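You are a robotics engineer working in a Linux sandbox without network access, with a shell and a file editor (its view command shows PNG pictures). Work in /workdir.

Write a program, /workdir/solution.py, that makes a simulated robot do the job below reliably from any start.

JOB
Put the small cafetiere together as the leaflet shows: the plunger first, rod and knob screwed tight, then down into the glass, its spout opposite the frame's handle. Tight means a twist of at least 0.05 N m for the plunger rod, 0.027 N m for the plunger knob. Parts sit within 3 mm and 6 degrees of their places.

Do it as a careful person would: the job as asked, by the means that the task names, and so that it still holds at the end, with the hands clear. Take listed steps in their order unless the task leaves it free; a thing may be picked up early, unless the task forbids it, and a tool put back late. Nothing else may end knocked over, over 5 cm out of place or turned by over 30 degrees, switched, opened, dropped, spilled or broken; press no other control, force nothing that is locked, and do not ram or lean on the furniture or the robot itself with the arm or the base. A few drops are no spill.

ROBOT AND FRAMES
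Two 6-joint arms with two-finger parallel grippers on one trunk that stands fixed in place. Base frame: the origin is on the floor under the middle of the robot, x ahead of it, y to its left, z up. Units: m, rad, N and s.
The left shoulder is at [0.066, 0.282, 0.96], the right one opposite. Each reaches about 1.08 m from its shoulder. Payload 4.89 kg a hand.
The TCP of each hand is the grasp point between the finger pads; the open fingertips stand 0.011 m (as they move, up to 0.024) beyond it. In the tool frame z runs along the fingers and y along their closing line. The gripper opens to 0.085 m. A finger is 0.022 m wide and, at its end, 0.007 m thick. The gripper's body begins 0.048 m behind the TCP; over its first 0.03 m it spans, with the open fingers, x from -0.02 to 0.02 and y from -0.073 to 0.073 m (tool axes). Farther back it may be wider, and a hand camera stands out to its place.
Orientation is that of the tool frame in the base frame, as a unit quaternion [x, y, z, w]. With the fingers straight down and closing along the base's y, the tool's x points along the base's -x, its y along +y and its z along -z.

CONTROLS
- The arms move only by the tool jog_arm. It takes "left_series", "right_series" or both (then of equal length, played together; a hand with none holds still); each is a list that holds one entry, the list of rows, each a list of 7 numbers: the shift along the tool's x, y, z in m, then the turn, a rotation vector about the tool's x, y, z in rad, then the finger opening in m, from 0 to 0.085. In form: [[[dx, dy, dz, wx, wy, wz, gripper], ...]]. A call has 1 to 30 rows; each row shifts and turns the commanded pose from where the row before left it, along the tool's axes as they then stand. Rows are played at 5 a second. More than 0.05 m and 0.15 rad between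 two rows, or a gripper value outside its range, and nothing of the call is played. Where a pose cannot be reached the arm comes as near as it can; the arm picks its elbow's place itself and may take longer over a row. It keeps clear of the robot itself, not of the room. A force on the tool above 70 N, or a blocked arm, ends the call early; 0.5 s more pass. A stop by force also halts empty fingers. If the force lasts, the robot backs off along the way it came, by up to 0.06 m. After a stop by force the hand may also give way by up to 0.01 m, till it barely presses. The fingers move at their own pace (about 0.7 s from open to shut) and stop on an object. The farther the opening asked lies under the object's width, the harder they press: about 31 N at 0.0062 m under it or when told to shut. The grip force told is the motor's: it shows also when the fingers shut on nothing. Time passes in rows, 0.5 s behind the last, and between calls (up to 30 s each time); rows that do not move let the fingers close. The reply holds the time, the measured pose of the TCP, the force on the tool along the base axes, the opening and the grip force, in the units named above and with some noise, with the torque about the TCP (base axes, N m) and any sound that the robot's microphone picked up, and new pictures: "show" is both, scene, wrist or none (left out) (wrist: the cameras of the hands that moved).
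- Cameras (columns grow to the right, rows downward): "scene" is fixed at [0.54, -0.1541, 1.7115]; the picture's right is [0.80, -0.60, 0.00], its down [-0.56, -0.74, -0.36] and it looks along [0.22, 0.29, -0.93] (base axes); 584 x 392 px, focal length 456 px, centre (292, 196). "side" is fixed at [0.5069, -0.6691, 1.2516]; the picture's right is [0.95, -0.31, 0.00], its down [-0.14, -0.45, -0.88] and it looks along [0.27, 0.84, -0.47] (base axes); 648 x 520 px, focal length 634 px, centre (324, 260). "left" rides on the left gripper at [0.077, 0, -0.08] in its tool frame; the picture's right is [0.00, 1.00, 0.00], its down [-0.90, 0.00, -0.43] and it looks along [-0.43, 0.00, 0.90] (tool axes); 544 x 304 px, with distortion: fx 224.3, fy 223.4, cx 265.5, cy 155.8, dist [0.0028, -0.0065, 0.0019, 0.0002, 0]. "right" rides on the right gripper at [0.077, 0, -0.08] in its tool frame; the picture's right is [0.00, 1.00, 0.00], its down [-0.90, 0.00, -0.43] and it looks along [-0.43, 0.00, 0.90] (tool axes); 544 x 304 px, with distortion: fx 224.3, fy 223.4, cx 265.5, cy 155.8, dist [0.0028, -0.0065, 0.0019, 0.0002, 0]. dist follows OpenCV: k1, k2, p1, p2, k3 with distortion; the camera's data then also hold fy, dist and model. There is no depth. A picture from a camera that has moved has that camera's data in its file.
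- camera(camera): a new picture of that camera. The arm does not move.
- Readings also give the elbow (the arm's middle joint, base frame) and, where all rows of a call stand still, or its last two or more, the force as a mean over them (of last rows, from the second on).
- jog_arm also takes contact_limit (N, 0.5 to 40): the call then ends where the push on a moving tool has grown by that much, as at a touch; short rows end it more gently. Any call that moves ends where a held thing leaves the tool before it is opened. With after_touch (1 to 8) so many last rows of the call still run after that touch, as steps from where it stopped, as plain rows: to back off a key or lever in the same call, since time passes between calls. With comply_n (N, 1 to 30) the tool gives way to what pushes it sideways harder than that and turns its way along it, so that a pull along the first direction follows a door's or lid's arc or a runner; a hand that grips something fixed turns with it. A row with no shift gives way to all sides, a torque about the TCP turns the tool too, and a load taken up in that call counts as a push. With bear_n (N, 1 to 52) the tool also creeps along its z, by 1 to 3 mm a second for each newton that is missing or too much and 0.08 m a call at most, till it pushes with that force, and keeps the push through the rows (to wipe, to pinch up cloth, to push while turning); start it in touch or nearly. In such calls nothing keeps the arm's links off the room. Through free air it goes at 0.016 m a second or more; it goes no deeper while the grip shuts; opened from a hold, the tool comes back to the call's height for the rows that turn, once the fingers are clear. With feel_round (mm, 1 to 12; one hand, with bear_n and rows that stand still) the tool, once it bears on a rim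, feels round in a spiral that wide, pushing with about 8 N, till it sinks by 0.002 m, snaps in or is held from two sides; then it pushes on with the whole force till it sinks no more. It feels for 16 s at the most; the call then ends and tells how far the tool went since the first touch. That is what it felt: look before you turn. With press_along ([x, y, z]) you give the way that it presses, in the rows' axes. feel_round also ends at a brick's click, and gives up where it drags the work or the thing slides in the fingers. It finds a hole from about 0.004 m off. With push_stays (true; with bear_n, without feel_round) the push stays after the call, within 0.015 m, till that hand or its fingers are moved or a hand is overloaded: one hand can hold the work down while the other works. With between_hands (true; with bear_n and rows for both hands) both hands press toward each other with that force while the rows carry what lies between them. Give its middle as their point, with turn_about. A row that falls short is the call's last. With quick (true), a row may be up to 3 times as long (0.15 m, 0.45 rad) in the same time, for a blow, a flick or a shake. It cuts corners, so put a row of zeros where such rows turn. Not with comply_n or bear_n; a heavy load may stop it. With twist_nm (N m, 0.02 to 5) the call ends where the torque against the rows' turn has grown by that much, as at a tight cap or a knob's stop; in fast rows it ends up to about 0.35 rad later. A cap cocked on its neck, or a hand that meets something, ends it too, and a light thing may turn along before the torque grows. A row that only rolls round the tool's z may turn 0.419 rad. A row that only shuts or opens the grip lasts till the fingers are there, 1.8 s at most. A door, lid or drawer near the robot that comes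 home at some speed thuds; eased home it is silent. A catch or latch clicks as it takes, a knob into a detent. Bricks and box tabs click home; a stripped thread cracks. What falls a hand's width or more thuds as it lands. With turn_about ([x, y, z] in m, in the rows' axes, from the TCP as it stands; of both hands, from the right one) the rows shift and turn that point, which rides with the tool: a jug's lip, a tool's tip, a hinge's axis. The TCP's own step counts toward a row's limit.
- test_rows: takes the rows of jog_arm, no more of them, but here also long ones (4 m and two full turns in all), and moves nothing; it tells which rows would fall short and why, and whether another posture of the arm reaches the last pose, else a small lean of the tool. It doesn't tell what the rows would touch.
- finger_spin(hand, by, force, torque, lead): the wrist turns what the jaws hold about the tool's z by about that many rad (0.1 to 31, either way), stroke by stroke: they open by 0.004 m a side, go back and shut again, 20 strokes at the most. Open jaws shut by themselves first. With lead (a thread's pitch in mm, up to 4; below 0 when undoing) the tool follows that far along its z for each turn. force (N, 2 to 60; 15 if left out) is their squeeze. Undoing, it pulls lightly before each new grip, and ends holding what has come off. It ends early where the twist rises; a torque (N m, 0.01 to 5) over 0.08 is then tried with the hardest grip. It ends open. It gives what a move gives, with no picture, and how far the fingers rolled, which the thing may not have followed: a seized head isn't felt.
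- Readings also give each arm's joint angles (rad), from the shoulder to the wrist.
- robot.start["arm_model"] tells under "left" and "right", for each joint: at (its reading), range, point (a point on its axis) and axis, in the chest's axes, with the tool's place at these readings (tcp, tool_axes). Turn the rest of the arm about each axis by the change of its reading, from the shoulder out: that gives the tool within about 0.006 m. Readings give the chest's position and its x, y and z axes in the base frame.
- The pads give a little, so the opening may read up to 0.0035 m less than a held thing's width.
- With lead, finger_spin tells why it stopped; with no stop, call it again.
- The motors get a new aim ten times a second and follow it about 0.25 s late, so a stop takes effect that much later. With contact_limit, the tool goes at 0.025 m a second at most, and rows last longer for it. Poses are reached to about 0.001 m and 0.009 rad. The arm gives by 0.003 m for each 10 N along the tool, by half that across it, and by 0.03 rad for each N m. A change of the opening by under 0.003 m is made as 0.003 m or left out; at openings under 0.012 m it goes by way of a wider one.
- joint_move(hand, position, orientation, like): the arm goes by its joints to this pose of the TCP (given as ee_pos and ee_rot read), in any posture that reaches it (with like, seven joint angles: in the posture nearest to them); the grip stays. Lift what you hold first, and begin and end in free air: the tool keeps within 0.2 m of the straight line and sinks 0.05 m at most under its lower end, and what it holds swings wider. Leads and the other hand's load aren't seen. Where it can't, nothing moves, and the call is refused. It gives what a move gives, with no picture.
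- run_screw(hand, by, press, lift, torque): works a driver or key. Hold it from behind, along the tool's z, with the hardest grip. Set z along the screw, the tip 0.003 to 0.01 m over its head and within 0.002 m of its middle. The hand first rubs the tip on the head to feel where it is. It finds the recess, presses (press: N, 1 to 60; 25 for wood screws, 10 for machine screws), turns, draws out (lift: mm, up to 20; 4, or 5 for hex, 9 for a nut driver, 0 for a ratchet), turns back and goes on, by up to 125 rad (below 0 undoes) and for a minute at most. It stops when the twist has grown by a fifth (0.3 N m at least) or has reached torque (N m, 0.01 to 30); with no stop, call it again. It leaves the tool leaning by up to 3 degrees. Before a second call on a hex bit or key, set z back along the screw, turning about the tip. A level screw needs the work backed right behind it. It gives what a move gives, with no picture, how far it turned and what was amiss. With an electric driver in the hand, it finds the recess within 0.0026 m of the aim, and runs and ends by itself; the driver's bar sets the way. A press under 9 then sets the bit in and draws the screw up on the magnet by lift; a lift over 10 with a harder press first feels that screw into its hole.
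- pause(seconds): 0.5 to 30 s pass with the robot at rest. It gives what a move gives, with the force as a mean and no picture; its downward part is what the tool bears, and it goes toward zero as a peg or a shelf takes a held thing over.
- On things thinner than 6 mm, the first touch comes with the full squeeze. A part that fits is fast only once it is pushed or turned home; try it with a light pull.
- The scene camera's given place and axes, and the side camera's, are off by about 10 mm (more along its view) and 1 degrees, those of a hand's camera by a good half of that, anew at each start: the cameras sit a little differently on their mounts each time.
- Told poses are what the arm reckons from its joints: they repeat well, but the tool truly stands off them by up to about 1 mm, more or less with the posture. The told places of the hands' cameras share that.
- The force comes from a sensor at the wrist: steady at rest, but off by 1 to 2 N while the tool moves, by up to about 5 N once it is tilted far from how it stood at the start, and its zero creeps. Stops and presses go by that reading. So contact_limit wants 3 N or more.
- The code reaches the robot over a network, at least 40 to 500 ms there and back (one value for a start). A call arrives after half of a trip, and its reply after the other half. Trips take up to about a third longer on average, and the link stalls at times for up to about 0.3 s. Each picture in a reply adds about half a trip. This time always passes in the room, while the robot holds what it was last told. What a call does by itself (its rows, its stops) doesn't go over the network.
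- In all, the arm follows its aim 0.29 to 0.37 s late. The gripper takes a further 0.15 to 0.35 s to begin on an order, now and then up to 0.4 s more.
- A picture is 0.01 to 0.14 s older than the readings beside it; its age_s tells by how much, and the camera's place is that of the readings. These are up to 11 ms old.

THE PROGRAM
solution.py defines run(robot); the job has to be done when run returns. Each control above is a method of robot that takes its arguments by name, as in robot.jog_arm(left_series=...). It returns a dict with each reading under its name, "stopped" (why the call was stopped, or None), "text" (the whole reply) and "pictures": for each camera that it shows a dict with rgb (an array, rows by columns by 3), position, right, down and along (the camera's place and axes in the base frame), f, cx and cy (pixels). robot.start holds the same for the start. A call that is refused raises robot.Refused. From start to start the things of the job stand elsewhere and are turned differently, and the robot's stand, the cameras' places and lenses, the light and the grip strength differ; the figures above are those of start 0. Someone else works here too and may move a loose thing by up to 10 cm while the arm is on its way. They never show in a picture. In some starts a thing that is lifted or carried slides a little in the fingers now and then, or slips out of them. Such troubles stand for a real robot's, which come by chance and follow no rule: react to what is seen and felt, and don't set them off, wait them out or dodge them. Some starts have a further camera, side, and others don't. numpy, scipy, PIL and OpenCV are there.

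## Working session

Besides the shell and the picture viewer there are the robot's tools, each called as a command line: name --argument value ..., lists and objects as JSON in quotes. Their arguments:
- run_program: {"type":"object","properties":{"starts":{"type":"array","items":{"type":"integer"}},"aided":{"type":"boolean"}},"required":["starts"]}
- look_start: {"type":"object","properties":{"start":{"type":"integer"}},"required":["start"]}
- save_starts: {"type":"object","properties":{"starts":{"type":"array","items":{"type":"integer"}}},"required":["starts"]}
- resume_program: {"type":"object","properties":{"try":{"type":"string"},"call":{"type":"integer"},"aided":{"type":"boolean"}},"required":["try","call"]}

Start 0 reads:
time: 0.0
left_ee_pos: [0.6981, 0.313, 1.0181]
left_ee_rot: [0.0, 1.0, 0.0, 0.0]
left_contact_force: [0.0, 0.0, 0.0]
left_wrist_torque: [0.0, 0.0, 0.0]
left_opening: 0.0853
left_grasp_force: 0.1
left_joint angles: [-0.042, 0.368, 0.0, 1.452, 1.82, 1.571, -0.042]
left_elbow: [0.2129, 0.4202, 1.3569]
right_ee_pos: [0.5171, -0.2169, 1.0697]
right_ee_rot: [0.0, 1.0, 0.0, 0.0]
right_contact_force: [0.0, 0.0, 0.0]
right_wrist_torque: [0.0, 0.0, 0.0]
right_opening: 0.0853
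right_grasp_force: 0.0
right_joint angles: [0.147, -0.007, 0.0, 1.766, 1.759, 1.571, 0.147]
right_elbow: [0.0559, -0.4141, 1.3849]
chest position: [-0.0, 0.0, 0.96]
chest axes: [[1.0, 0.0, 0.0], [0.0, 1.0, 0.0], [0.0, 0.0, 1.0]]
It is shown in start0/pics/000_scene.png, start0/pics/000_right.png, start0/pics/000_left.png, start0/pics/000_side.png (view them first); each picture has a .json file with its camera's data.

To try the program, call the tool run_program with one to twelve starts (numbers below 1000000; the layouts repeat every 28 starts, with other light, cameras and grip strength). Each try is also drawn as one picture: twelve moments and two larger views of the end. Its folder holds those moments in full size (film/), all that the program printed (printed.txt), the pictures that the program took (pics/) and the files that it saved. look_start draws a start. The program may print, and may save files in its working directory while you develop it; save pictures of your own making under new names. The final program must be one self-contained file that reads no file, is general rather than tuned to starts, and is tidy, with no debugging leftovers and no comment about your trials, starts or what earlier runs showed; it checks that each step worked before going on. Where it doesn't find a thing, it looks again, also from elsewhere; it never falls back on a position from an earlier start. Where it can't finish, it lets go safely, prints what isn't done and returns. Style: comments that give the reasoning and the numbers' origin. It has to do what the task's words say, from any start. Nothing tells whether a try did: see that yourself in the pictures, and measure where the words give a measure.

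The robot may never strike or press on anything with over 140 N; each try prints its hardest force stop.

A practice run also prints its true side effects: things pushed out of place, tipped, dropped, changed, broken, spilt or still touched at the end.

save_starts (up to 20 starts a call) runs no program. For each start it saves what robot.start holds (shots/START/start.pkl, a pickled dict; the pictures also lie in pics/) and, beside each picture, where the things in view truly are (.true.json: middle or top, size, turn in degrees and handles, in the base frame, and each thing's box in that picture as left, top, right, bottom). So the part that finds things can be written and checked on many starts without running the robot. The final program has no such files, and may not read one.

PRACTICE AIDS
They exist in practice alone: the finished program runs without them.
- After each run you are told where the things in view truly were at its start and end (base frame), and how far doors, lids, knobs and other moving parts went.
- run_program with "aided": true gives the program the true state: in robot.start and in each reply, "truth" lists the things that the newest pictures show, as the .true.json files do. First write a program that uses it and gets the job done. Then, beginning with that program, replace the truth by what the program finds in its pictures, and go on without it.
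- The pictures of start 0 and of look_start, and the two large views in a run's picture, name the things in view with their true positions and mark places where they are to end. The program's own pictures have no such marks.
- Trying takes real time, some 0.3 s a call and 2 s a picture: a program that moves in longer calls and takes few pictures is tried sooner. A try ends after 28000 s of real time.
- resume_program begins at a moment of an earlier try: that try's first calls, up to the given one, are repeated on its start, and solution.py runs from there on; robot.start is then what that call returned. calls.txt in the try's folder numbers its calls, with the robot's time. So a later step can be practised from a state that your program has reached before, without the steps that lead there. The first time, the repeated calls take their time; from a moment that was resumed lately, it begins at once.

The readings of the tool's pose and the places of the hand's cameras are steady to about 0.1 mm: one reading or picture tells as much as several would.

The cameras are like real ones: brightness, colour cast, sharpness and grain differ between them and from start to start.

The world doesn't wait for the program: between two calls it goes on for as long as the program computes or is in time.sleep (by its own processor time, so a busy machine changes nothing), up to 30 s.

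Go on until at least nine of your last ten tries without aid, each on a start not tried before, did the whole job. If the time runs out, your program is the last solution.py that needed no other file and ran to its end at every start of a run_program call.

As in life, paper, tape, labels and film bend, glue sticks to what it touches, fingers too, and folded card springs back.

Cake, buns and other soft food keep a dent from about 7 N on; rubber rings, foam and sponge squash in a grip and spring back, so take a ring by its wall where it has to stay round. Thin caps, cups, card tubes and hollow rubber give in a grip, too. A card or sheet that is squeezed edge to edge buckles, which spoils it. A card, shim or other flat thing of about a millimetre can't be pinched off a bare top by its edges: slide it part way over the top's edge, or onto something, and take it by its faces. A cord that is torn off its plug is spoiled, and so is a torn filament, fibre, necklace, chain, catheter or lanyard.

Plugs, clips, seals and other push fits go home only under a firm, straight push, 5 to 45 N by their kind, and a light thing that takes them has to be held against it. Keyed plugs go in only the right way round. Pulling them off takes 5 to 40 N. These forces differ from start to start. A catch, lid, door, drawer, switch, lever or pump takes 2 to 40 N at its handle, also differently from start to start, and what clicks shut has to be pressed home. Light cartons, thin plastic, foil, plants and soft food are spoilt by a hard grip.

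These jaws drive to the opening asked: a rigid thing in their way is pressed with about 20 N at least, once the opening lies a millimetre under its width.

```bash
cd /workdir; ls -laR . | head -50; cat start0/pics/*.json; nproc; free -g; python3 -V; pip list 2>/dev/null
```

```text
.:
total 16
drwxr-xr-x  4 agent agent 4096 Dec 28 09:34 .
drwxr-xr-x 22 root  root  4096 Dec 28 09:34 ..
drwxr-xr-x  2 agent agent 4096 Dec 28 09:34 pics
drwxr-xr-x  3 agent agent 4096 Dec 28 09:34 start0

./pics:
total 8
drwxr-xr-x 2 agent agent 4096 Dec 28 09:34 .
drwxr-xr-x 4 agent agent 4096 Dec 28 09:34 ..

./start0:
total 12
drwxr-xr-x 3 agent agent 4096 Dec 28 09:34 .
drwxr-xr-x 4 agent agent 4096 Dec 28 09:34 ..
drwxr-xr-x 2 agent agent 4096 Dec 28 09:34 pics

./start0/pics:
total 1296
drwxr-xr-x 2 agent agent   4096 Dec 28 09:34 .
drwxr-xr-x 3 agent agent   4096 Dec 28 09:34 ..
-rw-r--r-- 1 agent agent    275 Jan  1  1970 000_left.json
-rw-r--r-- 1 agent agent 233786 Jan  1  1970 000_left.png
-rw-r--r-- 1 agent agent    276 Jan  1  1970 000_right.json
-rw-r--r-- 1 agent agent 233271 Jan  1  1970 000_right.png
-rw-r--r-- 1 agent agent    196 Jan  1  1970 000_scene.json
-rw-r--r-- 1 agent agent 376955 Jan  1  1970 000_scene.png
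-rw-r--r-- 1 agent agent    199 Jan  1  1970 000_side.json
-rw-r--r-- 1 agent agent 447958 Jan  1  1970 000_side.png
{"position": [0.6211, 0.3127, 1.0974], "right": [0.0007, 1.0, -0.0012], "down": [0.9023, -0.0002, 0.4311], "along": [0.4311, -0.0014, -0.9023], "f": 224.3, "cx": 265.5, "cy": 155.8, "fy": 223.4, "dist": [0.0028, -0.0065, 0.0019, 0.0002, 0], "model": "radial", "age_s": 0.019}{"position": [0.4391, -0.2169, 1.1492], "right": [0.0011, 1.0, -0.0011], "down": [0.9025, -0.0005, 0.4307], "along": [0.4307, -0.0015, -0.9025], "f": 224.3, "cx": 265.5, "cy": 155.8, "fy": 223.4, "dist": [0.0028, -0.0065, 0.0019, 0.0002, 0], "model": "radial", "age_s": 0.032}{"position": [0.54, -0.1541, 1.7115], "right": [0.7986, -0.6019, 0.0], "down": [-0.5614, -0.7448, -0.3606], "along": [0.217, 0.2879, -0.9327], "f": 455.8, "cx": 292.0, "cy": 196.0, "age_s": 0.071}{"position": [0.5069, -0.6691, 1.2516], "right": [0.9519, -0.3065, 0.0], "down": [-0.1434, -0.4452, -0.8839], "along": [0.2709, 0.8413, -0.4677], "f": 633.8, "cx": 324.0, "cy": 260.0, "age_s": 0.044}2
               total        used        free      shared  buff/cache   available
Mem:               3           0           3           0           0           3
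Swap:              0           0           0
Python 3.13.15
```

View /workdir/start0/pics/000_scene.png

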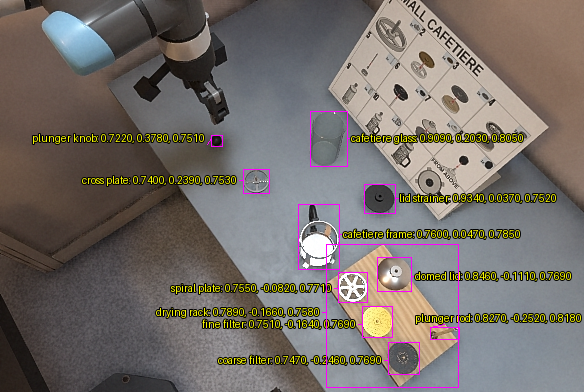

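View /workdir/start0/pics/000_side.png

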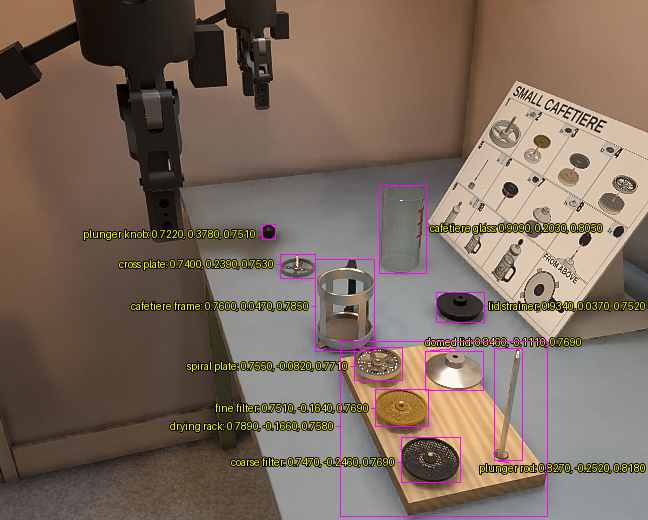

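View /workdir/start0/pics/000_left.png

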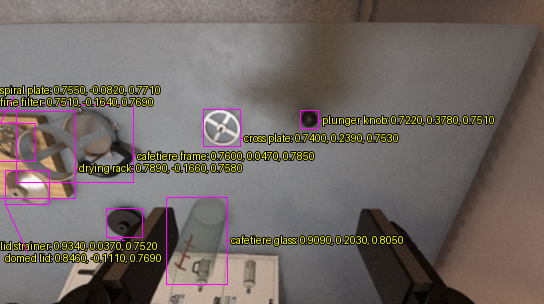

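View /workdir/start0/pics/000_right.png

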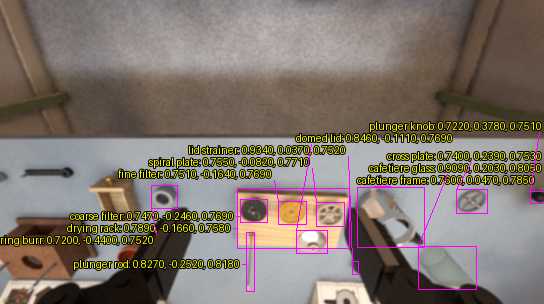

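save_starts --starts '[0,1,2,3,4,5,6,7,8,9,10,11,12,13,14,15,16,17,18,19]'

```text
shots/0: start.pkl, pics/000_scene.true.json, pics/000_right.true.json, pics/000_left.true.json, pics/000_side.true.json
shots/1: start.pkl, pics/000_scene.true.json, pics/000_right.true.json, pics/000_left.true.json, pics/000_side.true.json
shots/2: start.pkl, pics/000_scene.true.json, pics/000_right.true.json, pics/000_left.true.json, pics/000_side.true.json
shots/3: start.pkl, pics/000_scene.true.json, pics/000_right.true.json, pics/000_left.true.json, pics/000_side.true.json
shots/4: start.pkl, pics/000_scene.true.json, pics/000_right.true.json, pics/000_left.true.json, pics/000_side.true.json
shots/5: start.pkl, pics/000_scene.true.json, pics/000_right.true.json, pics/000_left.true.json, pics/000_side.true.json
shots/6: start.pkl, pics/000_scene.true.json, pics/000_right.true.json, pics/000_left.true.json, pics/000_side.true.json
shots/7: start.pkl, pics/000_scene.true.json, pics/000_right.true.json, pics/000_left.true.json, pics/000_side.true.json
shots/8: start.pkl, pics/000_scene.true.json, pics/000_right.true.json, pics/000_left.true.json, pics/000_side.true.json
shots/9: start.pkl, pics/000_scene.true.json, pics/000_right.true.json, pics/000_left.true.json, pics/000_side.true.json
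shots/10: start.pkl, pics/000_scene.true.json, pics/000_right.true.json, pics/000_left.true.json, pics/000_side.true.json
shots/11: start.pkl, pics/000_scene.true.json, pics/000_right.true.json, pics/000_left.true.json, pics/000_side.true.json
shots/12: start.pkl, pics/000_scene.true.json, pics/000_right.true.json, pics/000_left.true.json, pics/000_side.true.json
shots/13: start.pkl, pics/000_scene.true.json, pics/000_right.true.json, pics/000_left.true.json, pics/000_side.true.json
shots/14: start.pkl, pics/000_scene.true.json, pics/000_right.true.json, pics/000_left.true.json, pics/000_side.true.json
shots/15: start.pkl, pics/000_scene.true.json, pics/000_right.true.json, pics/000_left.true.json, pics/000_side.true.json
shots/16: start.pkl, pics/000_scene.true.json, pics/000_right.true.json, pics/000_left.true.json, pics/000_side.true.json
shots/17: start.pkl, pics/000_scene.true.json, pics/000_right.true.json, pics/000_left.true.json, pics/000_side.true.json
shots/18: start.pkl, pics/000_scene.true.json, pics/000_right.true.json, pics/000_left.true.json, pics/000_side.true.json
shots/19: start.pkl, pics/000_scene.true.json, pics/000_right.true.json, pics/000_left.true.json, pics/000_side.true.json
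```

```bash
cd /workdir; ls -R shots | head -40; ls pics | head; python3 -c "
import numpy, scipy, cv2, PIL
print(numpy.__version__, scipy.__version__, cv2.__version__, PIL.__version__)
try:
    import matplotlib; print(matplotlib.__version__)
except Exception as e: print(e)
"
```

```text
shots:
0
1
10
11
12
13
14
15
16
17
18
19
2
3
4
5
6
7
8
9

shots/0:
pics
start.pkl

shots/0/pics:
000_left.json
000_left.png
000_left.true.json
000_right.json
000_right.png
000_right.true.json
000_scene.json
000_scene.png
000_scene.true.json
000_side.json
000_side.png
000_side.true.json

2.3.5 1.16.1 4.12.0 12.3.0
No module named 'matplotlib'
```

save_starts --starts '[20,21,22,23,24,25,26,27]'

```text
shots/20: start.pkl, pics/000_scene.true.json, pics/000_right.true.json, pics/000_left.true.json, pics/000_side.true.json
shots/21: start.pkl, pics/000_scene.true.json, pics/000_right.true.json, pics/000_left.true.json, pics/000_side.true.json
shots/22: start.pkl, pics/000_scene.true.json, pics/000_right.true.json, pics/000_left.true.json, pics/000_side.true.json
shots/23: start.pkl, pics/000_scene.true.json, pics/000_right.true.json, pics/000_left.true.json, pics/000_side.true.json
shots/24: start.pkl, pics/000_scene.true.json, pics/000_right.true.json, pics/000_left.true.json, pics/000_side.true.json
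shots/25: start.pkl, pics/000_scene.true.json, pics/000_right.true.json, pics/000_left.true.json, pics/000_side.true.json
shots/26: start.pkl, pics/000_scene.true.json, pics/000_right.true.json, pics/000_left.true.json, pics/000_side.true.json
shots/27: start.pkl, pics/000_scene.true.json, pics/000_right.true.json, pics/000_left.true.json, pics/000_side.true.json
```

```bash
cd /workdir; cat shots/0/pics/000_scene.true.json; echo; cat shots/0/pics/000_right.true.json; echo; python3 -c "
import pickle
d=pickle.load(open('shots/0/start.pkl','rb'))
for k,v in d.items():
    if k=='pictures':
        for c,p in v.items(): print(c,{a:(b if a!='rgb' else b.shape) for a,b in p.items()})
    else: print(k,repr(v))
"
```

```text
{"time_s": 0.0, "things": [{"name": "cafetiere frame", "centre": [0.76, 0.047, 0.785], "size": [0.122, 0.076, 0.09], "yaw": 63.0, "tilt": 0, "foot_top_z": [0.74, 0.83], "box": [298, 204, 339, 269]}, {"name": "cafetiere glass", "centre": [0.909, 0.203, 0.805], "size": [0.068, 0.068, 0.13], "yaw": 132.0, "tilt": 0, "foot_top_z": [0.74, 0.87], "box": [310, 111, 347, 166]}, {"name": "cross plate", "centre": [0.74, 0.239, 0.753], "size": [0.059, 0.059, 0.027], "yaw": 58.0, "tilt": 0, "foot_top_z": [0.74, 0.767], "box": [243, 169, 269, 193]}, {"name": "fine filter", "centre": [0.751, -0.164, 0.769], "size": [0.059, 0.059, 0.003], "yaw": 87.0, "tilt": 0, "foot_top_z": [0.768, 0.771], "box": [362, 306, 392, 337]}, {"name": "coarse filter", "centre": [0.747, -0.246, 0.769], "size": [0.059, 0.059, 0.003], "yaw": 87.0, "tilt": 0, "foot_top_z": [0.768, 0.771], "box": [388, 342, 419, 374]}, {"name": "spiral plate", "centre": [0.755, -0.082, 0.771], "size": [0.059, 0.059, 0.006], "yaw": 87.0, "tilt": 0, "foot_top_z": [0.768, 0.774], "box": [338, 272, 367, 302]}, {"name":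 "lid strainer", "centre": [0.934, 0.037, 0.752], "size": [0.069, 0.069, 0.025], "yaw": -27.0, "tilt": 0, "foot_top_z": [0.74, 0.765], "box": [364, 184, 395, 213]}, {"name": "domed lid", "centre": [0.846, -0.111, 0.769], "size": [0.071, 0.071, 0.023], "yaw": -2.0, "tilt": 0, "foot_top_z": [0.758, 0.781], "box": [377, 257, 411, 291]}, {"name": "plunger rod", "centre": [0.827, -0.252, 0.818], "size": [0.013, 0.013, 0.149], "yaw": 87.0, "tilt": 0, "foot_top_z": [0.744, 0.893], "box": [430, 327, 459, 339]}, {"name": "plunger knob", "centre": [0.722, 0.378, 0.751], "size": [0.025, 0.025, 0.023], "yaw": -76.0, "tilt": 0, "foot_top_z": [0.74, 0.763], "box": [211, 135, 222, 146]}, {"name": "drying rack", "centre": [0.789, -0.166, 0.758], "size": [0.24, 0.15, 0.036], "yaw": -93.0, "tilt": 0, "foot_top_z": [0.74, 0.776], "box": [326, 244, 458, 387]}, {"name": "ring burr", "centre": [0.72, -0.44, 0.752], "size": [0.044, 0.044, 0.024], "yaw": 90.0, "tilt": 0, "foot_top_z": [0.74, 0.764]}]}
{"time_s": 0.0, "things": [{"name": "cafetiere frame", "centre": [0.76, 0.047, 0.785], "size": [0.122, 0.076, 0.09], "yaw": 63.0, "tilt": 0, "foot_top_z": [0.74, 0.83], "box": [357, 187, 424, 247]}, {"name": "cafetiere glass", "centre": [0.909, 0.203, 0.805], "size": [0.068, 0.068, 0.13], "yaw": 132.0, "tilt": 0, "foot_top_z": [0.74, 0.87], "box": [418, 246, 476, 289]}, {"name": "cross plate", "centre": [0.74, 0.239, 0.753], "size": [0.059, 0.059, 0.027], "yaw": 58.0, "tilt": 0, "foot_top_z": [0.74, 0.767], "box": [456, 189, 487, 213]}, {"name": "fine filter", "centre": [0.751, -0.164, 0.769], "size": [0.059, 0.059, 0.003], "yaw": 87.0, "tilt": 0, "foot_top_z": [0.768, 0.771], "box": [278, 201, 306, 224]}, {"name": "coarse filter", "centre": [0.747, -0.246, 0.769], "size": [0.059, 0.059, 0.003], "yaw":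 87.0, "tilt": 0, "foot_top_z": [0.768, 0.771], "box": [240, 199, 267, 222]}, {"name": "spiral plate", "centre": [0.755, -0.082, 0.771], "size": [0.059, 0.059, 0.006], "yaw": 87.0, "tilt": 0, "foot_top_z": [0.768, 0.774], "box": [316, 202, 344, 226]}, {"name": "lid strainer", "centre": [0.934, 0.037, 0.752], "size": [0.069, 0.069, 0.025], "yaw": -27.0, "tilt": 0, "foot_top_z": [0.74, 0.765], "box": [352, 261, 358, 274]}, {"name": "domed lid", "centre": [0.846, -0.111, 0.769], "size": [0.071, 0.071, 0.023], "yaw": -2.0, "tilt": 0, "foot_top_z": [0.758, 0.781], "box": [296, 230, 327, 253]}, {"name": "plunger rod", "centre": [0.827, -0.252, 0.818], "size": [0.013, 0.013, 0.149], "yaw": 87.0, "tilt": 0, "foot_top_z": [0.744, 0.893], "box": [246, 232, 254, 291]}, {"name": "plunger knob", "centre": [0.722, 0.378, 0.751], "size": [0.025, 0.025, 0.023], "yaw": -76.0, "tilt": 0, "foot_top_z": [0.74, 0.763], "box": [530, 191, 548, 203]}, {"name": "drying rack", "centre": [0.789, -0.166, 0.758], "size": [0.24, 0.15, 0.036], "yaw": -93.0, "tilt": 0, "foot_top_z": [0.74, 0.776], "box": [237, 188, 349, 248]}, {"name": "ring burr", "centre": [0.72, -0.44, 0.752], "size": [0.044, 0.044, 0.024], "yaw": 90.0, "tilt": 0, "foot_top_z": [0.74, 0.764], "box": [151, 185, 177, 208]}]}
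stopped None
text 'time: 0.0\nleft_ee_pos: [0.6981, 0.313, 1.0181]\nleft_ee_rot: [0.0, 1.0, 0.0, 0.0]\nleft_contact_force: [0.0, 0.0, 0.0]\nleft_wrist_torque: [0.0, 0.0, 0.0]\nleft_opening: 0.0853\nleft_grasp_force: 0.1\nleft_joint angles: [-0.042, 0.368, 0.0, 1.452, 1.82, 1.571, -0.042]\nleft_elbow: [0.2129, 0.4202, 1.3569]\nright_ee_pos: [0.5171, -0.2169, 1.0697]\nright_ee_rot: [0.0, 1.0, 0.0, 0.0]\nright_contact_force: [0.0, 0.0, 0.0]\nright_wrist_torque: [0.0, 0.0, 0.0]\nright_opening: 0.0853\nright_grasp_force: 0.0\nright_joint angles: [0.147, -0.007, 0.0, 1.766, 1.759, 1.571, 0.147]\nright_elbow: [0.0559, -0.4141, 1.3849]\nchest position: [-0.0, 0.0, 0.96]\nchest axes: [[1.0, 0.0, 0.0], [0.0, 1.0, 0.0], [0.0, 0.0, 1.0]]'
time 0.0
left_ee_pos [0.6981, 0.313, 1.0181]
left_ee_rot [0.0, 1.0, 0.0, 0.0]
left_contact_force [0.0, 0.0, 0.0]
left_wrist_torque [0.0, 0.0, 0.0]
left_opening 0.0853
left_grasp_force 0.1
left_joint angles [-0.042, 0.368, 0.0, 1.452, 1.82, 1.571, -0.042]
left_elbow [0.2129, 0.4202, 1.3569]
right_ee_pos [0.5171, -0.2169, 1.0697]
right_ee_rot [0.0, 1.0, 0.0, 0.0]
right_contact_force [0.0, 0.0, 0.0]
right_wrist_torque [0.0, 0.0, 0.0]
right_opening 0.0853
right_grasp_force 0.0
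right_joint angles [0.147, -0.007, 0.0, 1.766, 1.759, 1.571, 0.147]
right_elbow [0.0559, -0.4141, 1.3849]
chest position [-0.0, 0.0, 0.96]
chest axes [[1.0, 0.0, 0.0], [0.0, 1.0, 0.0], [0.0, 0.0, 1.0]]
scene {'position': array([ 0.54  , -0.1541,  1.7115]), 'right': array([ 0.7986, -0.6019,  0.    ]), 'down': array([-0.5614, -0.7448, -0.3606]), 'along': array([ 0.217 ,  0.2879, -0.9327]), 'f': 455.8, 'cx': 292.0, 'cy': 196.0, 'age_s': 0.071, 'rgb': (392, 584, 3)}
right {'position': array([ 0.4391, -0.2169,  1.1492]), 'right': array([ 0.0011,  1.    , -0.0011]), 'down': array([ 9.025e-01, -5.000e-04,  4.307e-01]), 'along': array([ 0.4307, -0.0015, -0.9025]), 'f': 224.3, 'cx': 265.5, 'cy': 155.8, 'fy': 223.4, 'dist': array([ 0.0028, -0.0065,  0.0019,  0.0002,  0.    ]), 'model': 'radial', 'age_s': 0.032, 'rgb': (304, 544, 3)}
left {'position': array([0.6211, 0.3127, 1.0974]), 'right': array([ 7.0e-04,  1.0e+00, -1.2e-03]), 'down': array([ 9.023e-01, -2.000e-04,  4.311e-01]), 'along': array([ 0.4311, -0.0014, -0.9023]), 'f': 224.3, 'cx': 265.5, 'cy': 155.8, 'fy': 223.4, 'dist': array([ 0.0028, -0.0065,  0.0019,  0.0002,  0.    ]), 'model': 'radial', 'age_s': 0.019, 'rgb': (304, 544, 3)}
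side {'position': array([ 0.5069, -0.6691,  1.2516]), 'right': array([ 0.9519, -0.3065,  0.    ]), 'down': array([-0.1434, -0.4452, -0.8839]), 'along': array([ 0.2709,  0.8413, -0.4677]), 'f': 633.8, 'cx': 324.0, 'cy': 260.0, 'age_s': 0.044, 'rgb': (520, 648, 3)}
arm_model {'left': {'at': [-0.04276, 0.36757, 0.0, 1.45194, 1.81985, 1.57045, -0.04259], 'range': [[-2.96706, 2.96706], [-1.65806, 1.95477], [0.0, 0.0], [0.03491, 2.86234], [-1.15192, 4.76475], [-2.96706, 2.96706], [-3.05433, 3.05433]], 'point': [[0.06, 0.42, 0.0], [0.0659, 0.2821, 0.0], [0.0659, 0.2821, 0.0], [0.2129, 0.4195, 0.3966], [0.5925, 0.4357, 0.3001], [0.5979, 0.3088, 0.3001], [0.6978, 0.3131, 0.2001]], 'axis': [[0.0, 0.0, -1.0], [-0.0427, 0.9991, 0.0], [0.0, 0.0, 0.0], [-0.0427, 0.9991, 0.0], [0.0427, -0.9991, 0.0], [0.9991, 0.0427, 0.0002], [-0.0003, 0.0004, 1.0]], 'slides': [False, False, False, False, False, False, False], 'tcp': [0.6979, 0.313, 0.0581], 'tool_axes': [[-1.0, -0.0002, -0.0003], [-0.0002, 1.0, -0.0004], [0.0003, -0.0004, -1.0]]}, 'right': {'at': [0.14713, -0.00768, 0.0, 1.76645, 1.75877, 1.5708, 0.14713], 'range': [[-2.96706, 2.96706], [-1.65806, 1.95477], [0.0, 0.0], [0.03491, 2.86234], [-1.15192, 4.76475], [-2.96706, 2.96706], [-3.05433, 3.05433]], 'point': [[0.06, -0.42, 0.0], [0.0398, -0.2835, 0.0], [0.0398, -0.2835, 0.0], [0.0557, -0.4136, 0.425], [0.4367, -0.3571, 0.3518], [0.418, -0.2315, 0.3518], [0.517, -0.2168, 0.2518]], 'axis': [[0.0, 0.0, 1.0], [-0.1466, 0.9892, 0.0], [0.0, 0.0, 0.0], [-0.1466, 0.9892, 0.0], [0.1466, -0.9892, 0.0], [-0.9892, -0.1466, -0.0001], [0.0001, 0.0, -1.0]], 'slides': [False, False, False, False, False, False, False], 'tcp': [0.517, -0.2168, 0.1098], 'tool_axes': [[-1.0, 0.0001, -0.0001], [0.0001, 1.0, 0.0], [0.0001, 0.0, -1.0]]}}
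```

```bash
cd /workdir; mkdir -p tools view; cat > tools/up.py <<'E'
import sys
from PIL import Image
p=sys.argv[1]; s=float(sys.argv[2]); im=Image.open(p)
if len(sys.argv)>4:
    im=im.crop(tuple(int(v) for v in sys.argv[4].split(',')))
im.resize((int(im.width*s),int(im.height*s)),Image.LANCZOS).save(sys.argv[3])
E
python3 tools/up.py shots/0/pics/000_side.png 4 view/a.png 400,60,648,360
python3 tools/up.py shots/0/pics/000_side.png 4 view/b.png 250,170,560,520
python3 - <<'E'
import json,glob,pickle
for s in range(28):
    th={}
    for f in glob.glob(f'shots/{s}/pics/*.true.json'):
        for t in json.load(open(f))['things']: th[t['name']]=t
    d=pickle.load(open(f'shots/{s}/start.pkl','rb'))
    print(s,list(d['pictures']),d['left_ee_pos'],d['right_ee_pos'],d['chest position'], d['pictures']['scene']['position'])
    print('   ',' | '.join(f"{n.split()[0][:4]+n.split()[-1][:4]} {t['centre'][0]:.3f},{t['centre'][1]:.3f},{t['foot_top_z'][0]:.3f},{t['yaw']:.0f}" for n,t in th.items()))
E
```

```text
0 ['scene', 'right', 'left', 'side'] [0.6981, 0.313, 1.0181] [0.5171, -0.2169, 1.0697] [-0.0, 0.0, 0.96] [ 0.54   -0.1541  1.7115]
    cafefram 0.760,0.047,0.740,63 | cafeglas 0.909,0.203,0.740,132 | crosplat 0.740,0.239,0.740,58 | finefilt 0.751,-0.164,0.768,87 | coarfilt 0.747,-0.246,0.768,87 | spirplat 0.755,-0.082,0.768,87 | lidstra 0.934,0.037,0.740,-27 | domelid 0.846,-0.111,0.758,-2 | plunrod 0.827,-0.252,0.744,87 | plunknob 0.722,0.378,0.740,-76 | dryirack 0.789,-0.166,0.740,-93 | ringburr 0.720,-0.440,0.740,90
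1 ['scene', 'right', 'left', 'side'] [0.5767, 0.2272, 1.0154] [0.523, -0.2014, 1.0972] [0.0001, 0.0, 0.96] [0.5965 0.2097 1.7576]
    cafefram 0.797,0.268,0.740,-151 | cafeglas 0.849,0.148,0.740,9 | crosplat 1.005,-0.002,0.740,-86 | finefilt 0.783,-0.126,0.768,74 | coarfilt 0.761,-0.205,0.768,74 | spirplat 0.805,-0.047,0.768,74 | lidstra 0.887,-0.110,0.758,119 | domelid 1.016,-0.263,0.740,-87 | plunrod 0.837,-0.230,0.744,74 | plunknob 0.849,0.037,0.740,51
2 ['scene', 'right', 'left', 'side'] [0.648, 0.2736, 1.0071] [0.5711, -0.32, 1.0455] [-0.0, -0.0001, 0.96] [0.7158 0.1192 1.8559]
    cafefram 0.874,0.229,0.740,-47 | cafeglas 0.883,0.376,0.740,-48 | crosplat 0.647,-0.116,0.740,-91 | finefilt 0.733,-0.117,0.768,92 | coarfilt 0.735,-0.199,0.768,92 | spirplat 0.731,-0.035,0.768,92 | lidstra 0.931,-0.029,0.740,65 | domelid 0.919,-0.136,0.740,77 | plunrod 0.815,-0.199,0.744,92 | plunknob 0.711,0.144,0.740,-62 | ringburr 0.720,-0.440,0.740,90 | groudraw 0.721,-0.540,0.740,-90 | cranknob 0.820,-0.430,0.740,90 | dryirack 0.771,-0.116,0.740,-88
3 ['scene', 'right', 'left', 'side'] [0.5651, 0.2131, 1.0678] [0.5404, -0.1506, 1.0593] [-0.0001, -0.0, 0.96] [0.5325 0.0603 1.7824]
    cafefram 0.703,0.278,0.740,83 | cafeglas 0.827,0.269,0.740,155 | crosplat 0.836,0.148,0.740,166 | finefilt 0.742,-0.075,0.768,90 | coarfilt 0.742,-0.157,0.768,90 | spirplat 0.742,0.007,0.768,90 | lidstra 0.650,-0.134,0.740,-57 | domelid 0.907,-0.128,0.740,-87 | plunrod 0.822,-0.160,0.744,90 | plunknob 0.850,0.356,0.740,-149 | dryirack 0.780,-0.075,0.740,-90 | ringburr 0.720,-0.390,0.740,90
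4 ['scene', 'right', 'left', 'side'] [0.5643, 0.2633, 1.0979] [0.5372, -0.1596, 1.1045] [0.0, -0.0, 0.96] [ 0.5676 -0.0366  1.8207]
    cafefram 0.824,0.264,0.740,-3 | cafeglas 0.724,0.102,0.740,106 | crosplat 0.673,0.298,0.740,43 | finefilt 0.791,-0.139,0.768,92 | coarfilt 0.794,-0.221,0.768,92 | spirplat 0.789,-0.057,0.768,92 | lidstra 0.691,-0.143,0.740,-67 | domelid 0.977,-0.150,0.740,133 | plunrod 0.874,-0.222,0.744,92 | plunknob 0.927,0.173,0.740,174
5 ['scene', 'right', 'left', 'side'] [0.6591, 0.2923, 1.0288] [0.6928, -0.2211, 1.0115] [0.0, 0.0, 0.9599] [0.5721 0.053  1.7624]
    cafefram 0.754,0.275,0.740,-166 | cafeglas 0.893,0.436,0.740,-6 | crosplat 0.911,0.173,0.740,-87 | finefilt 0.740,-0.073,0.768,74 | coarfilt 0.717,-0.152,0.768,74 | spirplat 0.763,0.005,0.768,74 | lidstra 0.966,0.014,0.740,-30 | domelid 0.865,-0.171,0.739,157 | plunrod 0.792,-0.178,0.744,74 | plunknob 0.809,0.140,0.740,-154 | dryirack 0.776,-0.084,0.740,-106 | ringburr 0.770,-0.390,0.740,90 | cranknob 0.870,-0.380,0.740,90 | groudraw 0.771,-0.490,0.740,-90 | beanhopp 0.930,-0.480,0.740,90
6 ['scene', 'right', 'left', 'side'] [0.6711, 0.4427, 1.0497] [0.5921, -0.0565, 1.0288] [-0.0001, -0.0001, 0.9601] [0.4934 0.2559 1.776 ]
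    cafefram 0.805,0.485,0.740,92 | cafeglas 0.676,0.499,0.740,178 | crosplat 0.673,0.162,0.740,-106 | finefilt 0.742,-0.025,0.768,90 | coarfilt 0.742,-0.107,0.768,90 | spirplat 0.742,0.057,0.768,90 | lidstra 0.910,0.146,0.740,-77 | domelid 0.798,-0.203,0.740,-155 | plunrod 0.822,-0.110,0.744,90 | plunknob 0.651,0.333,0.740,161 | dryirack 0.780,-0.025,0.740,-90 | ringburr 0.720,-0.340,0.740,90 | cranknob 0.820,-0.330,0.740,90
7 ['scene', 'right', 'left', 'side'] [0.5281, 0.1882, 1.1135] [0.5397, -0.2759, 1.096] [-0.0002, 0.0001, 0.96] [0.5679 0.3241 1.8575]
    cafefram 0.832,0.212,0.740,-69 | cafeglas 0.786,0.407,0.740,44 | crosplat 0.686,0.099,0.740,-105 | finefilt 0.793,-0.108,0.768,60 | coarfilt 0.751,-0.179,0.768,60 | spirplat 0.835,-0.038,0.768,60 | lidstra 0.634,-0.014,0.740,88 | domelid 0.648,-0.186,0.740,-89 | plunrod 0.819,-0.222,0.744,60 | plunknob 0.691,0.264,0.740,63 | ringburr 0.720,-0.390,0.740,90 | groudraw 0.721,-0.490,0.740,-90
8 ['scene', 'right', 'left', 'side'] [0.5624, 0.3394, 1.0159] [0.5747, -0.1968, 1.0145] [0.0002, -0.0001, 0.9601] [0.4898 0.0757 1.8096]
    cafefram 0.780,0.137,0.740,-32 | cafeglas 0.899,0.319,0.740,-23 | crosplat 0.739,0.359,0.740,108 | finefilt 0.744,-0.125,0.768,89 | coarfilt 0.743,-0.207,0.768,89 | spirplat 0.744,-0.043,0.768,89 | lidstra 0.632,0.146,0.740,175 | domelid 0.927,0.068,0.740,-43 | plunrod 0.823,-0.211,0.744,89 | plunknob 0.660,0.024,0.740,87 | dryirack 0.782,-0.126,0.740,-91 | ringburr 0.720,-0.390,0.740,90 | cranknob 0.820,-0.380,0.740,90 | groudraw 0.721,-0.490,0.740,-90
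9 ['scene', 'right', 'left', 'side'] [0.5776, 0.308, 1.0464] [0.6266, -0.2411, 1.0492] [0.0, -0.0001, 0.9599] [0.5581 0.1049 1.8398]
    cafefram 0.865,0.320,0.740,81 | cafeglas 0.751,0.369,0.740,65 | crosplat 0.773,0.137,0.740,-91 | finefilt 0.788,-0.228,0.768,92 | coarfilt 0.791,-0.310,0.768,92 | spirplat 0.785,-0.146,0.768,92 | lidstra 0.971,-0.175,0.740,-64 | domelid 0.951,-0.364,0.740,-113 | plunrod 0.871,-0.310,0.744,92 | plunknob 0.733,0.217,0.740,127 | dryirack 0.826,-0.226,0.740,-88 | ringburr 0.770,-0.490,0.740,90 | cranknob 0.870,-0.480,0.740,90
10 ['scene', 'right', 'left', 'side'] [0.6519, 0.3208, 1.0549] [0.5213, -0.2068, 1.0666] [-0.0001, 0.0, 0.9601] [0.501  0.0217 1.8183]
    cafefram 0.718,0.184,0.740,84 | cafeglas 0.851,0.491,0.740,-19 | crosplat 0.909,0.226,0.740,87 | finefilt 0.760,-0.115,0.768,84 | coarfilt 0.751,-0.197,0.768,84 | spirplat 0.769,-0.034,0.768,84 | lidstra 0.977,0.110,0.740,-43 | domelid 0.798,-0.306,0.740,165 | plunrod 0.830,-0.208,0.744,84 | plunknob 0.903,0.334,0.740,-78 | dryirack 0.798,-0.119,0.740,-96
11 ['scene', 'right', 'left', 'side'] [0.6166, 0.2835, 1.1112] [0.6516, -0.3036, 1.0926] [-0.0, -0.0001, 0.96] [ 0.4645 -0.0899  1.6925]
    cafefram 0.818,0.257,0.740,-176 | cafeglas 0.751,0.078,0.740,-149 | crosplat 0.933,-0.023,0.740,-170 | finefilt 0.751,-0.141,0.768,90 | coarfilt 0.752,-0.223,0.768,90 | spirplat 0.751,-0.059,0.768,90 | lidstra 0.921,0.098,0.740,79 | domelid 0.657,-0.028,0.740,104 | plunrod 0.832,-0.226,0.744,90 | plunknob 0.619,0.217,0.740,42 | ringburr 0.720,-0.440,0.740,90 | cranknob 0.820,-0.430,0.740,90 | dryirack 0.789,-0.141,0.740,-90 | groudraw 0.721,-0.540,0.740,-90
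12 ['scene', 'right', 'left', 'side'] [0.5873, 0.2751, 1.0121] [0.7082, -0.363, 1.0318] [0.0001, 0.0, 0.9601] [0.5925 0.0873 1.8053]
    cafefram 0.913,0.141,0.740,-5 | cafeglas 0.736,0.314,0.740,70 | crosplat 0.745,0.184,0.740,-118 | finefilt 0.874,-0.208,0.768,89 | coarfilt 0.873,-0.290,0.768,89 | spirplat 0.875,-0.126,0.768,89 | lidstra 0.680,-0.147,0.740,-167 | domelid 0.966,-0.023,0.740,148 | plunrod 0.953,-0.293,0.744,89 | plunknob 0.728,-0.010,0.740,-35 | ringburr 0.770,-0.490,0.740,90 | cranknob 0.870,-0.480,0.740,90 | groudraw 0.771,-0.590,0.740,-90 | dryirack 0.912,-0.208,0.740,-91 | beanhopp 0.930,-0.580,0.740,90
13 ['scene', 'right', 'left', 'side'] [0.6668, 0.384, 1.0787] [0.4144, -0.5428, 1.1098] [0.0002, -0.0001, 0.96] [ 0.4016 -0.1124  1.9774]
    cafefram 0.937,0.488,0.740,-153 | cafeglas 0.800,0.174,0.740,-7 | crosplat 0.893,0.176,0.740,6 | finefilt 0.847,-0.020,0.768,85 | coarfilt 0.840,-0.102,0.768,85 | spirplat 0.854,0.062,0.768,85 | lidstra 0.919,0.279,0.740,53 | domelid 1.009,0.085,0.740,-36 | plunrod 0.920,-0.112,0.744,85 | plunknob 0.773,0.441,0.740,-135
14 ['scene', 'right', 'left', 'side'] [0.6232, 0.4522, 1.0339] [0.541, -0.1477, 1.1043] [0.0001, -0.0, 0.9602] [0.8001 0.0252 1.8147]
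    cafefram 0.872,0.280,0.740,139 | cafeglas 0.739,0.412,0.740,11 | crosplat 0.843,0.436,0.740,-179 | finefilt 0.836,0.058,0.768,83 | coarfilt 0.826,-0.024,0.768,83 | spirplat 0.847,0.139,0.768,83 | lidstra 0.738,-0.187,0.740,4 | domelid 0.694,0.160,0.740,-2 | plunrod 0.905,-0.037,0.744,83 | plunknob 0.672,0.338,0.740,175 | ringburr 0.720,-0.340,0.740,90
15 ['scene', 'right', 'left', 'side'] [0.5321, 0.1754, 1.0896] [0.5166, -0.2184, 1.0981] [0.0002, 0.0, 0.9599] [ 0.5218 -0.0679  1.7532]
    cafefram 0.936,0.189,0.740,-26 | cafeglas 0.678,0.326,0.740,28 | crosplat 0.774,0.126,0.740,-151 | finefilt 0.792,-0.125,0.768,90 | coarfilt 0.792,-0.207,0.768,90 | spirplat 0.792,-0.043,0.768,90 | lidstra 0.973,0.001,0.740,-131 | domelid 0.695,-0.063,0.740,120 | plunrod 0.872,-0.210,0.744,90 | plunknob 0.799,0.277,0.740,-156
16 ['scene', 'right', 'left', 'side'] [0.596, 0.2741, 1.029] [0.4872, -0.2773, 1.0936] [-0.0001, -0.0, 0.9601] [ 0.6224 -0.0407  1.7996]
    cafefram 0.869,0.110,0.740,-54 | cafeglas 0.806,0.296,0.740,-54 | crosplat 0.719,0.146,0.740,68 | finefilt 0.734,-0.231,0.768,100 | coarfilt 0.749,-0.311,0.768,100 | spirplat 0.719,-0.150,0.768,100 | lidstra 0.726,0.017,0.740,-130 | domelid 0.933,-0.061,0.740,52 | plunrod 0.828,-0.300,0.744,100 | plunknob 0.629,-0.081,0.740,43 | dryirack 0.771,-0.224,0.740,-80
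17 ['scene', 'right', 'left', 'side'] [0.5211, 0.2073, 1.1111] [0.6382, -0.4184, 1.0783] [0.0001, -0.0001, 0.9599] [ 0.4781 -0.0325  1.8194]
    cafefram 0.896,0.092,0.740,-113 | cafeglas 0.795,0.249,0.740,-18 | crosplat 0.966,-0.167,0.740,-136 | finefilt 0.701,-0.129,0.768,71 | coarfilt 0.674,-0.207,0.768,71 | spirplat 0.728,-0.052,0.768,71 | lidstra 0.802,-0.113,0.758,-34 | domelid 0.724,-0.344,0.740,-100 | plunrod 0.748,-0.236,0.744,71 | plunknob 0.717,0.090,0.740,11 | ringburr 0.720,-0.490,0.740,90 | cranknob 0.820,-0.480,0.740,90 | groudraw 0.721,-0.590,0.740,-90 | beanhopp 0.880,-0.580,0.740,90 | dryirack 0.737,-0.142,0.740,-109
18 ['scene', 'right', 'left', 'side'] [0.6885, 0.2532, 1.0333] [0.6617, -0.2677, 1.0741] [-0.0001, 0.0, 0.96] [0.6036 0.1279 1.8555]
    cafefram 0.820,0.166,0.740,174 | cafeglas 0.664,0.437,0.740,-156 | crosplat 0.879,-0.119,0.740,178 | finefilt 0.696,-0.076,0.768,80 | coarfilt 0.682,-0.157,0.768,80 | spirplat 0.709,0.005,0.768,80 | lidstra 0.629,0.251,0.740,-52 | domelid 0.679,0.116,0.740,60 | plunrod 0.760,-0.173,0.744,80 | plunknob 0.932,0.206,0.740,43 | ringburr 0.720,-0.390,0.740,90 | cranknob 0.820,-0.380,0.740,90 | dryirack 0.733,-0.083,0.740,-100 | groudraw 0.721,-0.490,0.740,-90 | beanhopp 0.880,-0.480,0.740,90
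19 ['scene', 'right', 'left', 'side'] [0.5516, 0.0988, 1.0619] [0.5978, -0.3715, 1.0379] [0.0001, -0.0001, 0.96] [ 0.5505 -0.0217  1.7573]
    cafefram 0.886,0.067,0.740,179 | cafeglas 0.848,0.276,0.740,133 | crosplat 0.698,-0.223,0.740,-126 | finefilt 0.792,-0.225,0.768,90 | coarfilt 0.792,-0.307,0.768,90 | spirplat 0.792,-0.143,0.768,90 | lidstra 0.975,-0.074,0.740,43 | domelid 0.700,-0.102,0.740,-145 | plunrod 0.872,-0.310,0.744,90 | plunknob 0.696,-0.009,0.740,51 | ringburr 0.770,-0.540,0.740,90 | dryirack 0.830,-0.225,0.740,-90 | cranknob 0.870,-0.530,0.740,90 | groudraw 0.771,-0.640,0.740,-90
20 ['scene', 'right', 'left', 'side'] [0.6406, 0.3053, 1.0931] [0.5787, -0.2612, 1.0655] [0.0001, 0.0001, 0.96] [0.5455 0.1581 1.7507]
    cafefram 0.894,0.102,0.740,141 | cafeglas 0.713,0.312,0.740,24 | crosplat 0.759,0.049,0.740,51 | finefilt 0.757,-0.176,0.768,68 | coarfilt 0.726,-0.252,0.768,68 | spirplat 0.787,-0.100,0.768,68 | lidstra 0.632,0.116,0.740,158 | domelid 0.922,-0.115,0.735,-52 | plunrod 0.799,-0.285,0.744,68 | plunknob 0.772,0.222,0.740,-46 | dryirack 0.792,-0.190,0.740,-112 | ringburr 0.720,-0.490,0.740,90 | cranknob 0.820,-0.480,0.740,90
21 ['scene', 'right', 'left', 'side'] [0.6504, 0.2158, 1.0777] [0.6828, -0.3838, 1.0574] [-0.0, -0.0, 0.9599] [ 0.5036 -0.2216  1.8099]
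    cafefram 0.748,0.051,0.740,-10 | cafeglas 0.935,0.261,0.740,-110 | crosplat 0.694,0.205,0.740,-18 | finefilt 0.703,-0.259,0.768,93 | coarfilt 0.707,-0.341,0.768,93 | spirplat 0.700,-0.178,0.768,93 | lidstra 0.829,-0.111,0.738,96 | domelid 0.928,-0.198,0.740,-168 | plunrod 0.787,-0.341,0.744,93 | plunknob 0.744,-0.033,0.740,-152 | dryirack 0.741,-0.258,0.740,-87 | ringburr 0.720,-0.540,0.740,90 | cranknob 0.820,-0.530,0.740,90 | groudraw 0.721,-0.640,0.740,-90 | beanhopp 0.880,-0.630,0.740,90
22 ['scene', 'right', 'left', 'side'] [0.5881, 0.2072, 1.1006] [0.4944, -0.2649, 1.0473] [0.0001, 0.0, 0.9601] [0.6194 0.1991 1.7798]
    cafefram 0.907,0.241,0.740,57 | cafeglas 0.678,0.180,0.740,-7 | crosplat 0.890,0.068,0.740,121 | finefilt 0.742,-0.125,0.768,90 | coarfilt 0.742,-0.207,0.768,90 | spirplat 0.742,-0.043,0.768,90 | lidstra 0.900,-0.248,0.740,-92 | domelid 0.656,-0.127,0.740,166 | plunrod 0.822,-0.210,0.744,90 | plunknob 0.800,0.358,0.740,38 | ringburr 0.720,-0.440,0.740,90 | dryirack 0.780,-0.125,0.740,-90
23 ['scene', 'right', 'left', 'side'] [0.5371, 0.161, 1.0699] [0.5564, -0.3047, 1.0292] [-0.0001, -0.0001, 0.96] [0.5595 0.1065 1.8097]
    cafefram 0.871,0.130,0.740,-114 | cafeglas 0.944,0.273,0.740,139 | crosplat 0.648,-0.135,0.740,70 | finefilt 0.745,-0.165,0.768,91 | coarfilt 0.746,-0.247,0.768,91 | spirplat 0.745,-0.083,0.768,91 | lidstra 0.712,0.191,0.740,-13 | domelid 0.634,0.048,0.740,44 | plunrod 0.826,-0.250,0.744,91 | plunknob 0.745,0.345,0.740,41 | ringburr 0.720,-0.440,0.740,90 | dryirack 0.783,-0.165,0.740,-89 | groudraw 0.721,-0.540,0.740,-90 | cranknob 0.820,-0.430,0.740,90
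24 ['scene', 'right', 'left', 'side'] [0.5727, 0.1876, 1.0214] [0.5803, -0.316, 1.0593] [-0.0, 0.0001, 0.96] [ 0.4888 -0.184   2.0761]
    cafefram 0.748,0.008,0.740,-101 | cafeglas 0.959,-0.019,0.740,-174 | crosplat 0.902,0.267,0.740,-33 | finefilt 0.867,-0.210,0.768,88 | coarfilt 0.864,-0.292,0.768,88 | spirplat 0.869,-0.128,0.768,88 | lidstra 0.913,0.161,0.740,47 | domelid 0.732,-0.174,0.740,-112 | plunrod 0.944,-0.297,0.744,88 | plunknob 0.762,0.231,0.740,-154 | ringburr 0.820,-0.490,0.740,90
25 ['scene', 'right', 'left', 'side'] [0.6037, 0.2481, 1.0242] [0.6095, -0.1519, 1.0846] [-0.0001, 0.0001, 0.9599] [ 0.5114 -0.0375  1.7045]
    cafefram 0.933,0.165,0.740,-70 | cafeglas 0.847,0.409,0.740,127 | crosplat 0.773,0.284,0.740,35 | finefilt 0.846,-0.099,0.768,68 | coarfilt 0.815,-0.175,0.768,68 | spirplat 0.877,-0.023,0.768,68 | lidstra 0.764,0.103,0.740,2 | domelid 0.683,-0.095,0.740,-130 | plunrod 0.887,-0.208,0.744,68 | plunknob 0.830,0.193,0.740,-11 | dryirack 0.881,-0.113,0.740,-112
26 ['scene', 'right', 'left', 'side'] [0.5947, 0.2264, 1.0168] [0.6034, -0.1685, 1.0538] [0.0001, 0.0, 0.9602] [0.574  0.1742 1.7922]
    cafefram 0.936,0.229,0.740,84 | cafeglas 0.805,0.420,0.740,-140 | crosplat 0.932,-0.102,0.740,136 | finefilt 0.716,-0.081,0.768,92 | coarfilt 0.719,-0.163,0.768,92 | spirplat 0.713,0.001,0.768,92 | lidstra 0.688,0.289,0.740,44 | domelid 0.895,0.100,0.740,72 | plunrod 0.800,-0.162,0.744,92 | plunknob 0.763,0.108,0.740,14 | dryirack 0.754,-0.079,0.740,-88 | ringburr 0.720,-0.390,0.740,90 | cranknob 0.820,-0.380,0.740,90
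27 ['scene', 'right', 'left', 'side'] [0.5313, 0.1783, 1.02] [0.5926, -0.2906, 1.0406] [-0.0001, -0.0, 0.96] [ 0.5864 -0.1762  1.7701]
    cafefram 0.713,0.155,0.740,-179 | cafeglas 0.634,0.321,0.740,169 | crosplat 0.849,0.066,0.740,-36 | finefilt 0.723,-0.133,0.768,80 | coarfilt 0.709,-0.214,0.768,80 | spirplat 0.736,-0.053,0.768,80 | lidstra 0.873,0.167,0.740,-79 | domelid 0.853,-0.262,0.740,12 | plunrod 0.787,-0.231,0.744,80 | plunknob 0.821,0.416,0.740,35 | ringburr 0.720,-0.440,0.740,90 | dryirack 0.760,-0.140,0.740,-100 | cranknob 0.820,-0.430,0.740,90 | groudraw 0.721,-0.540,0.740,-90
```

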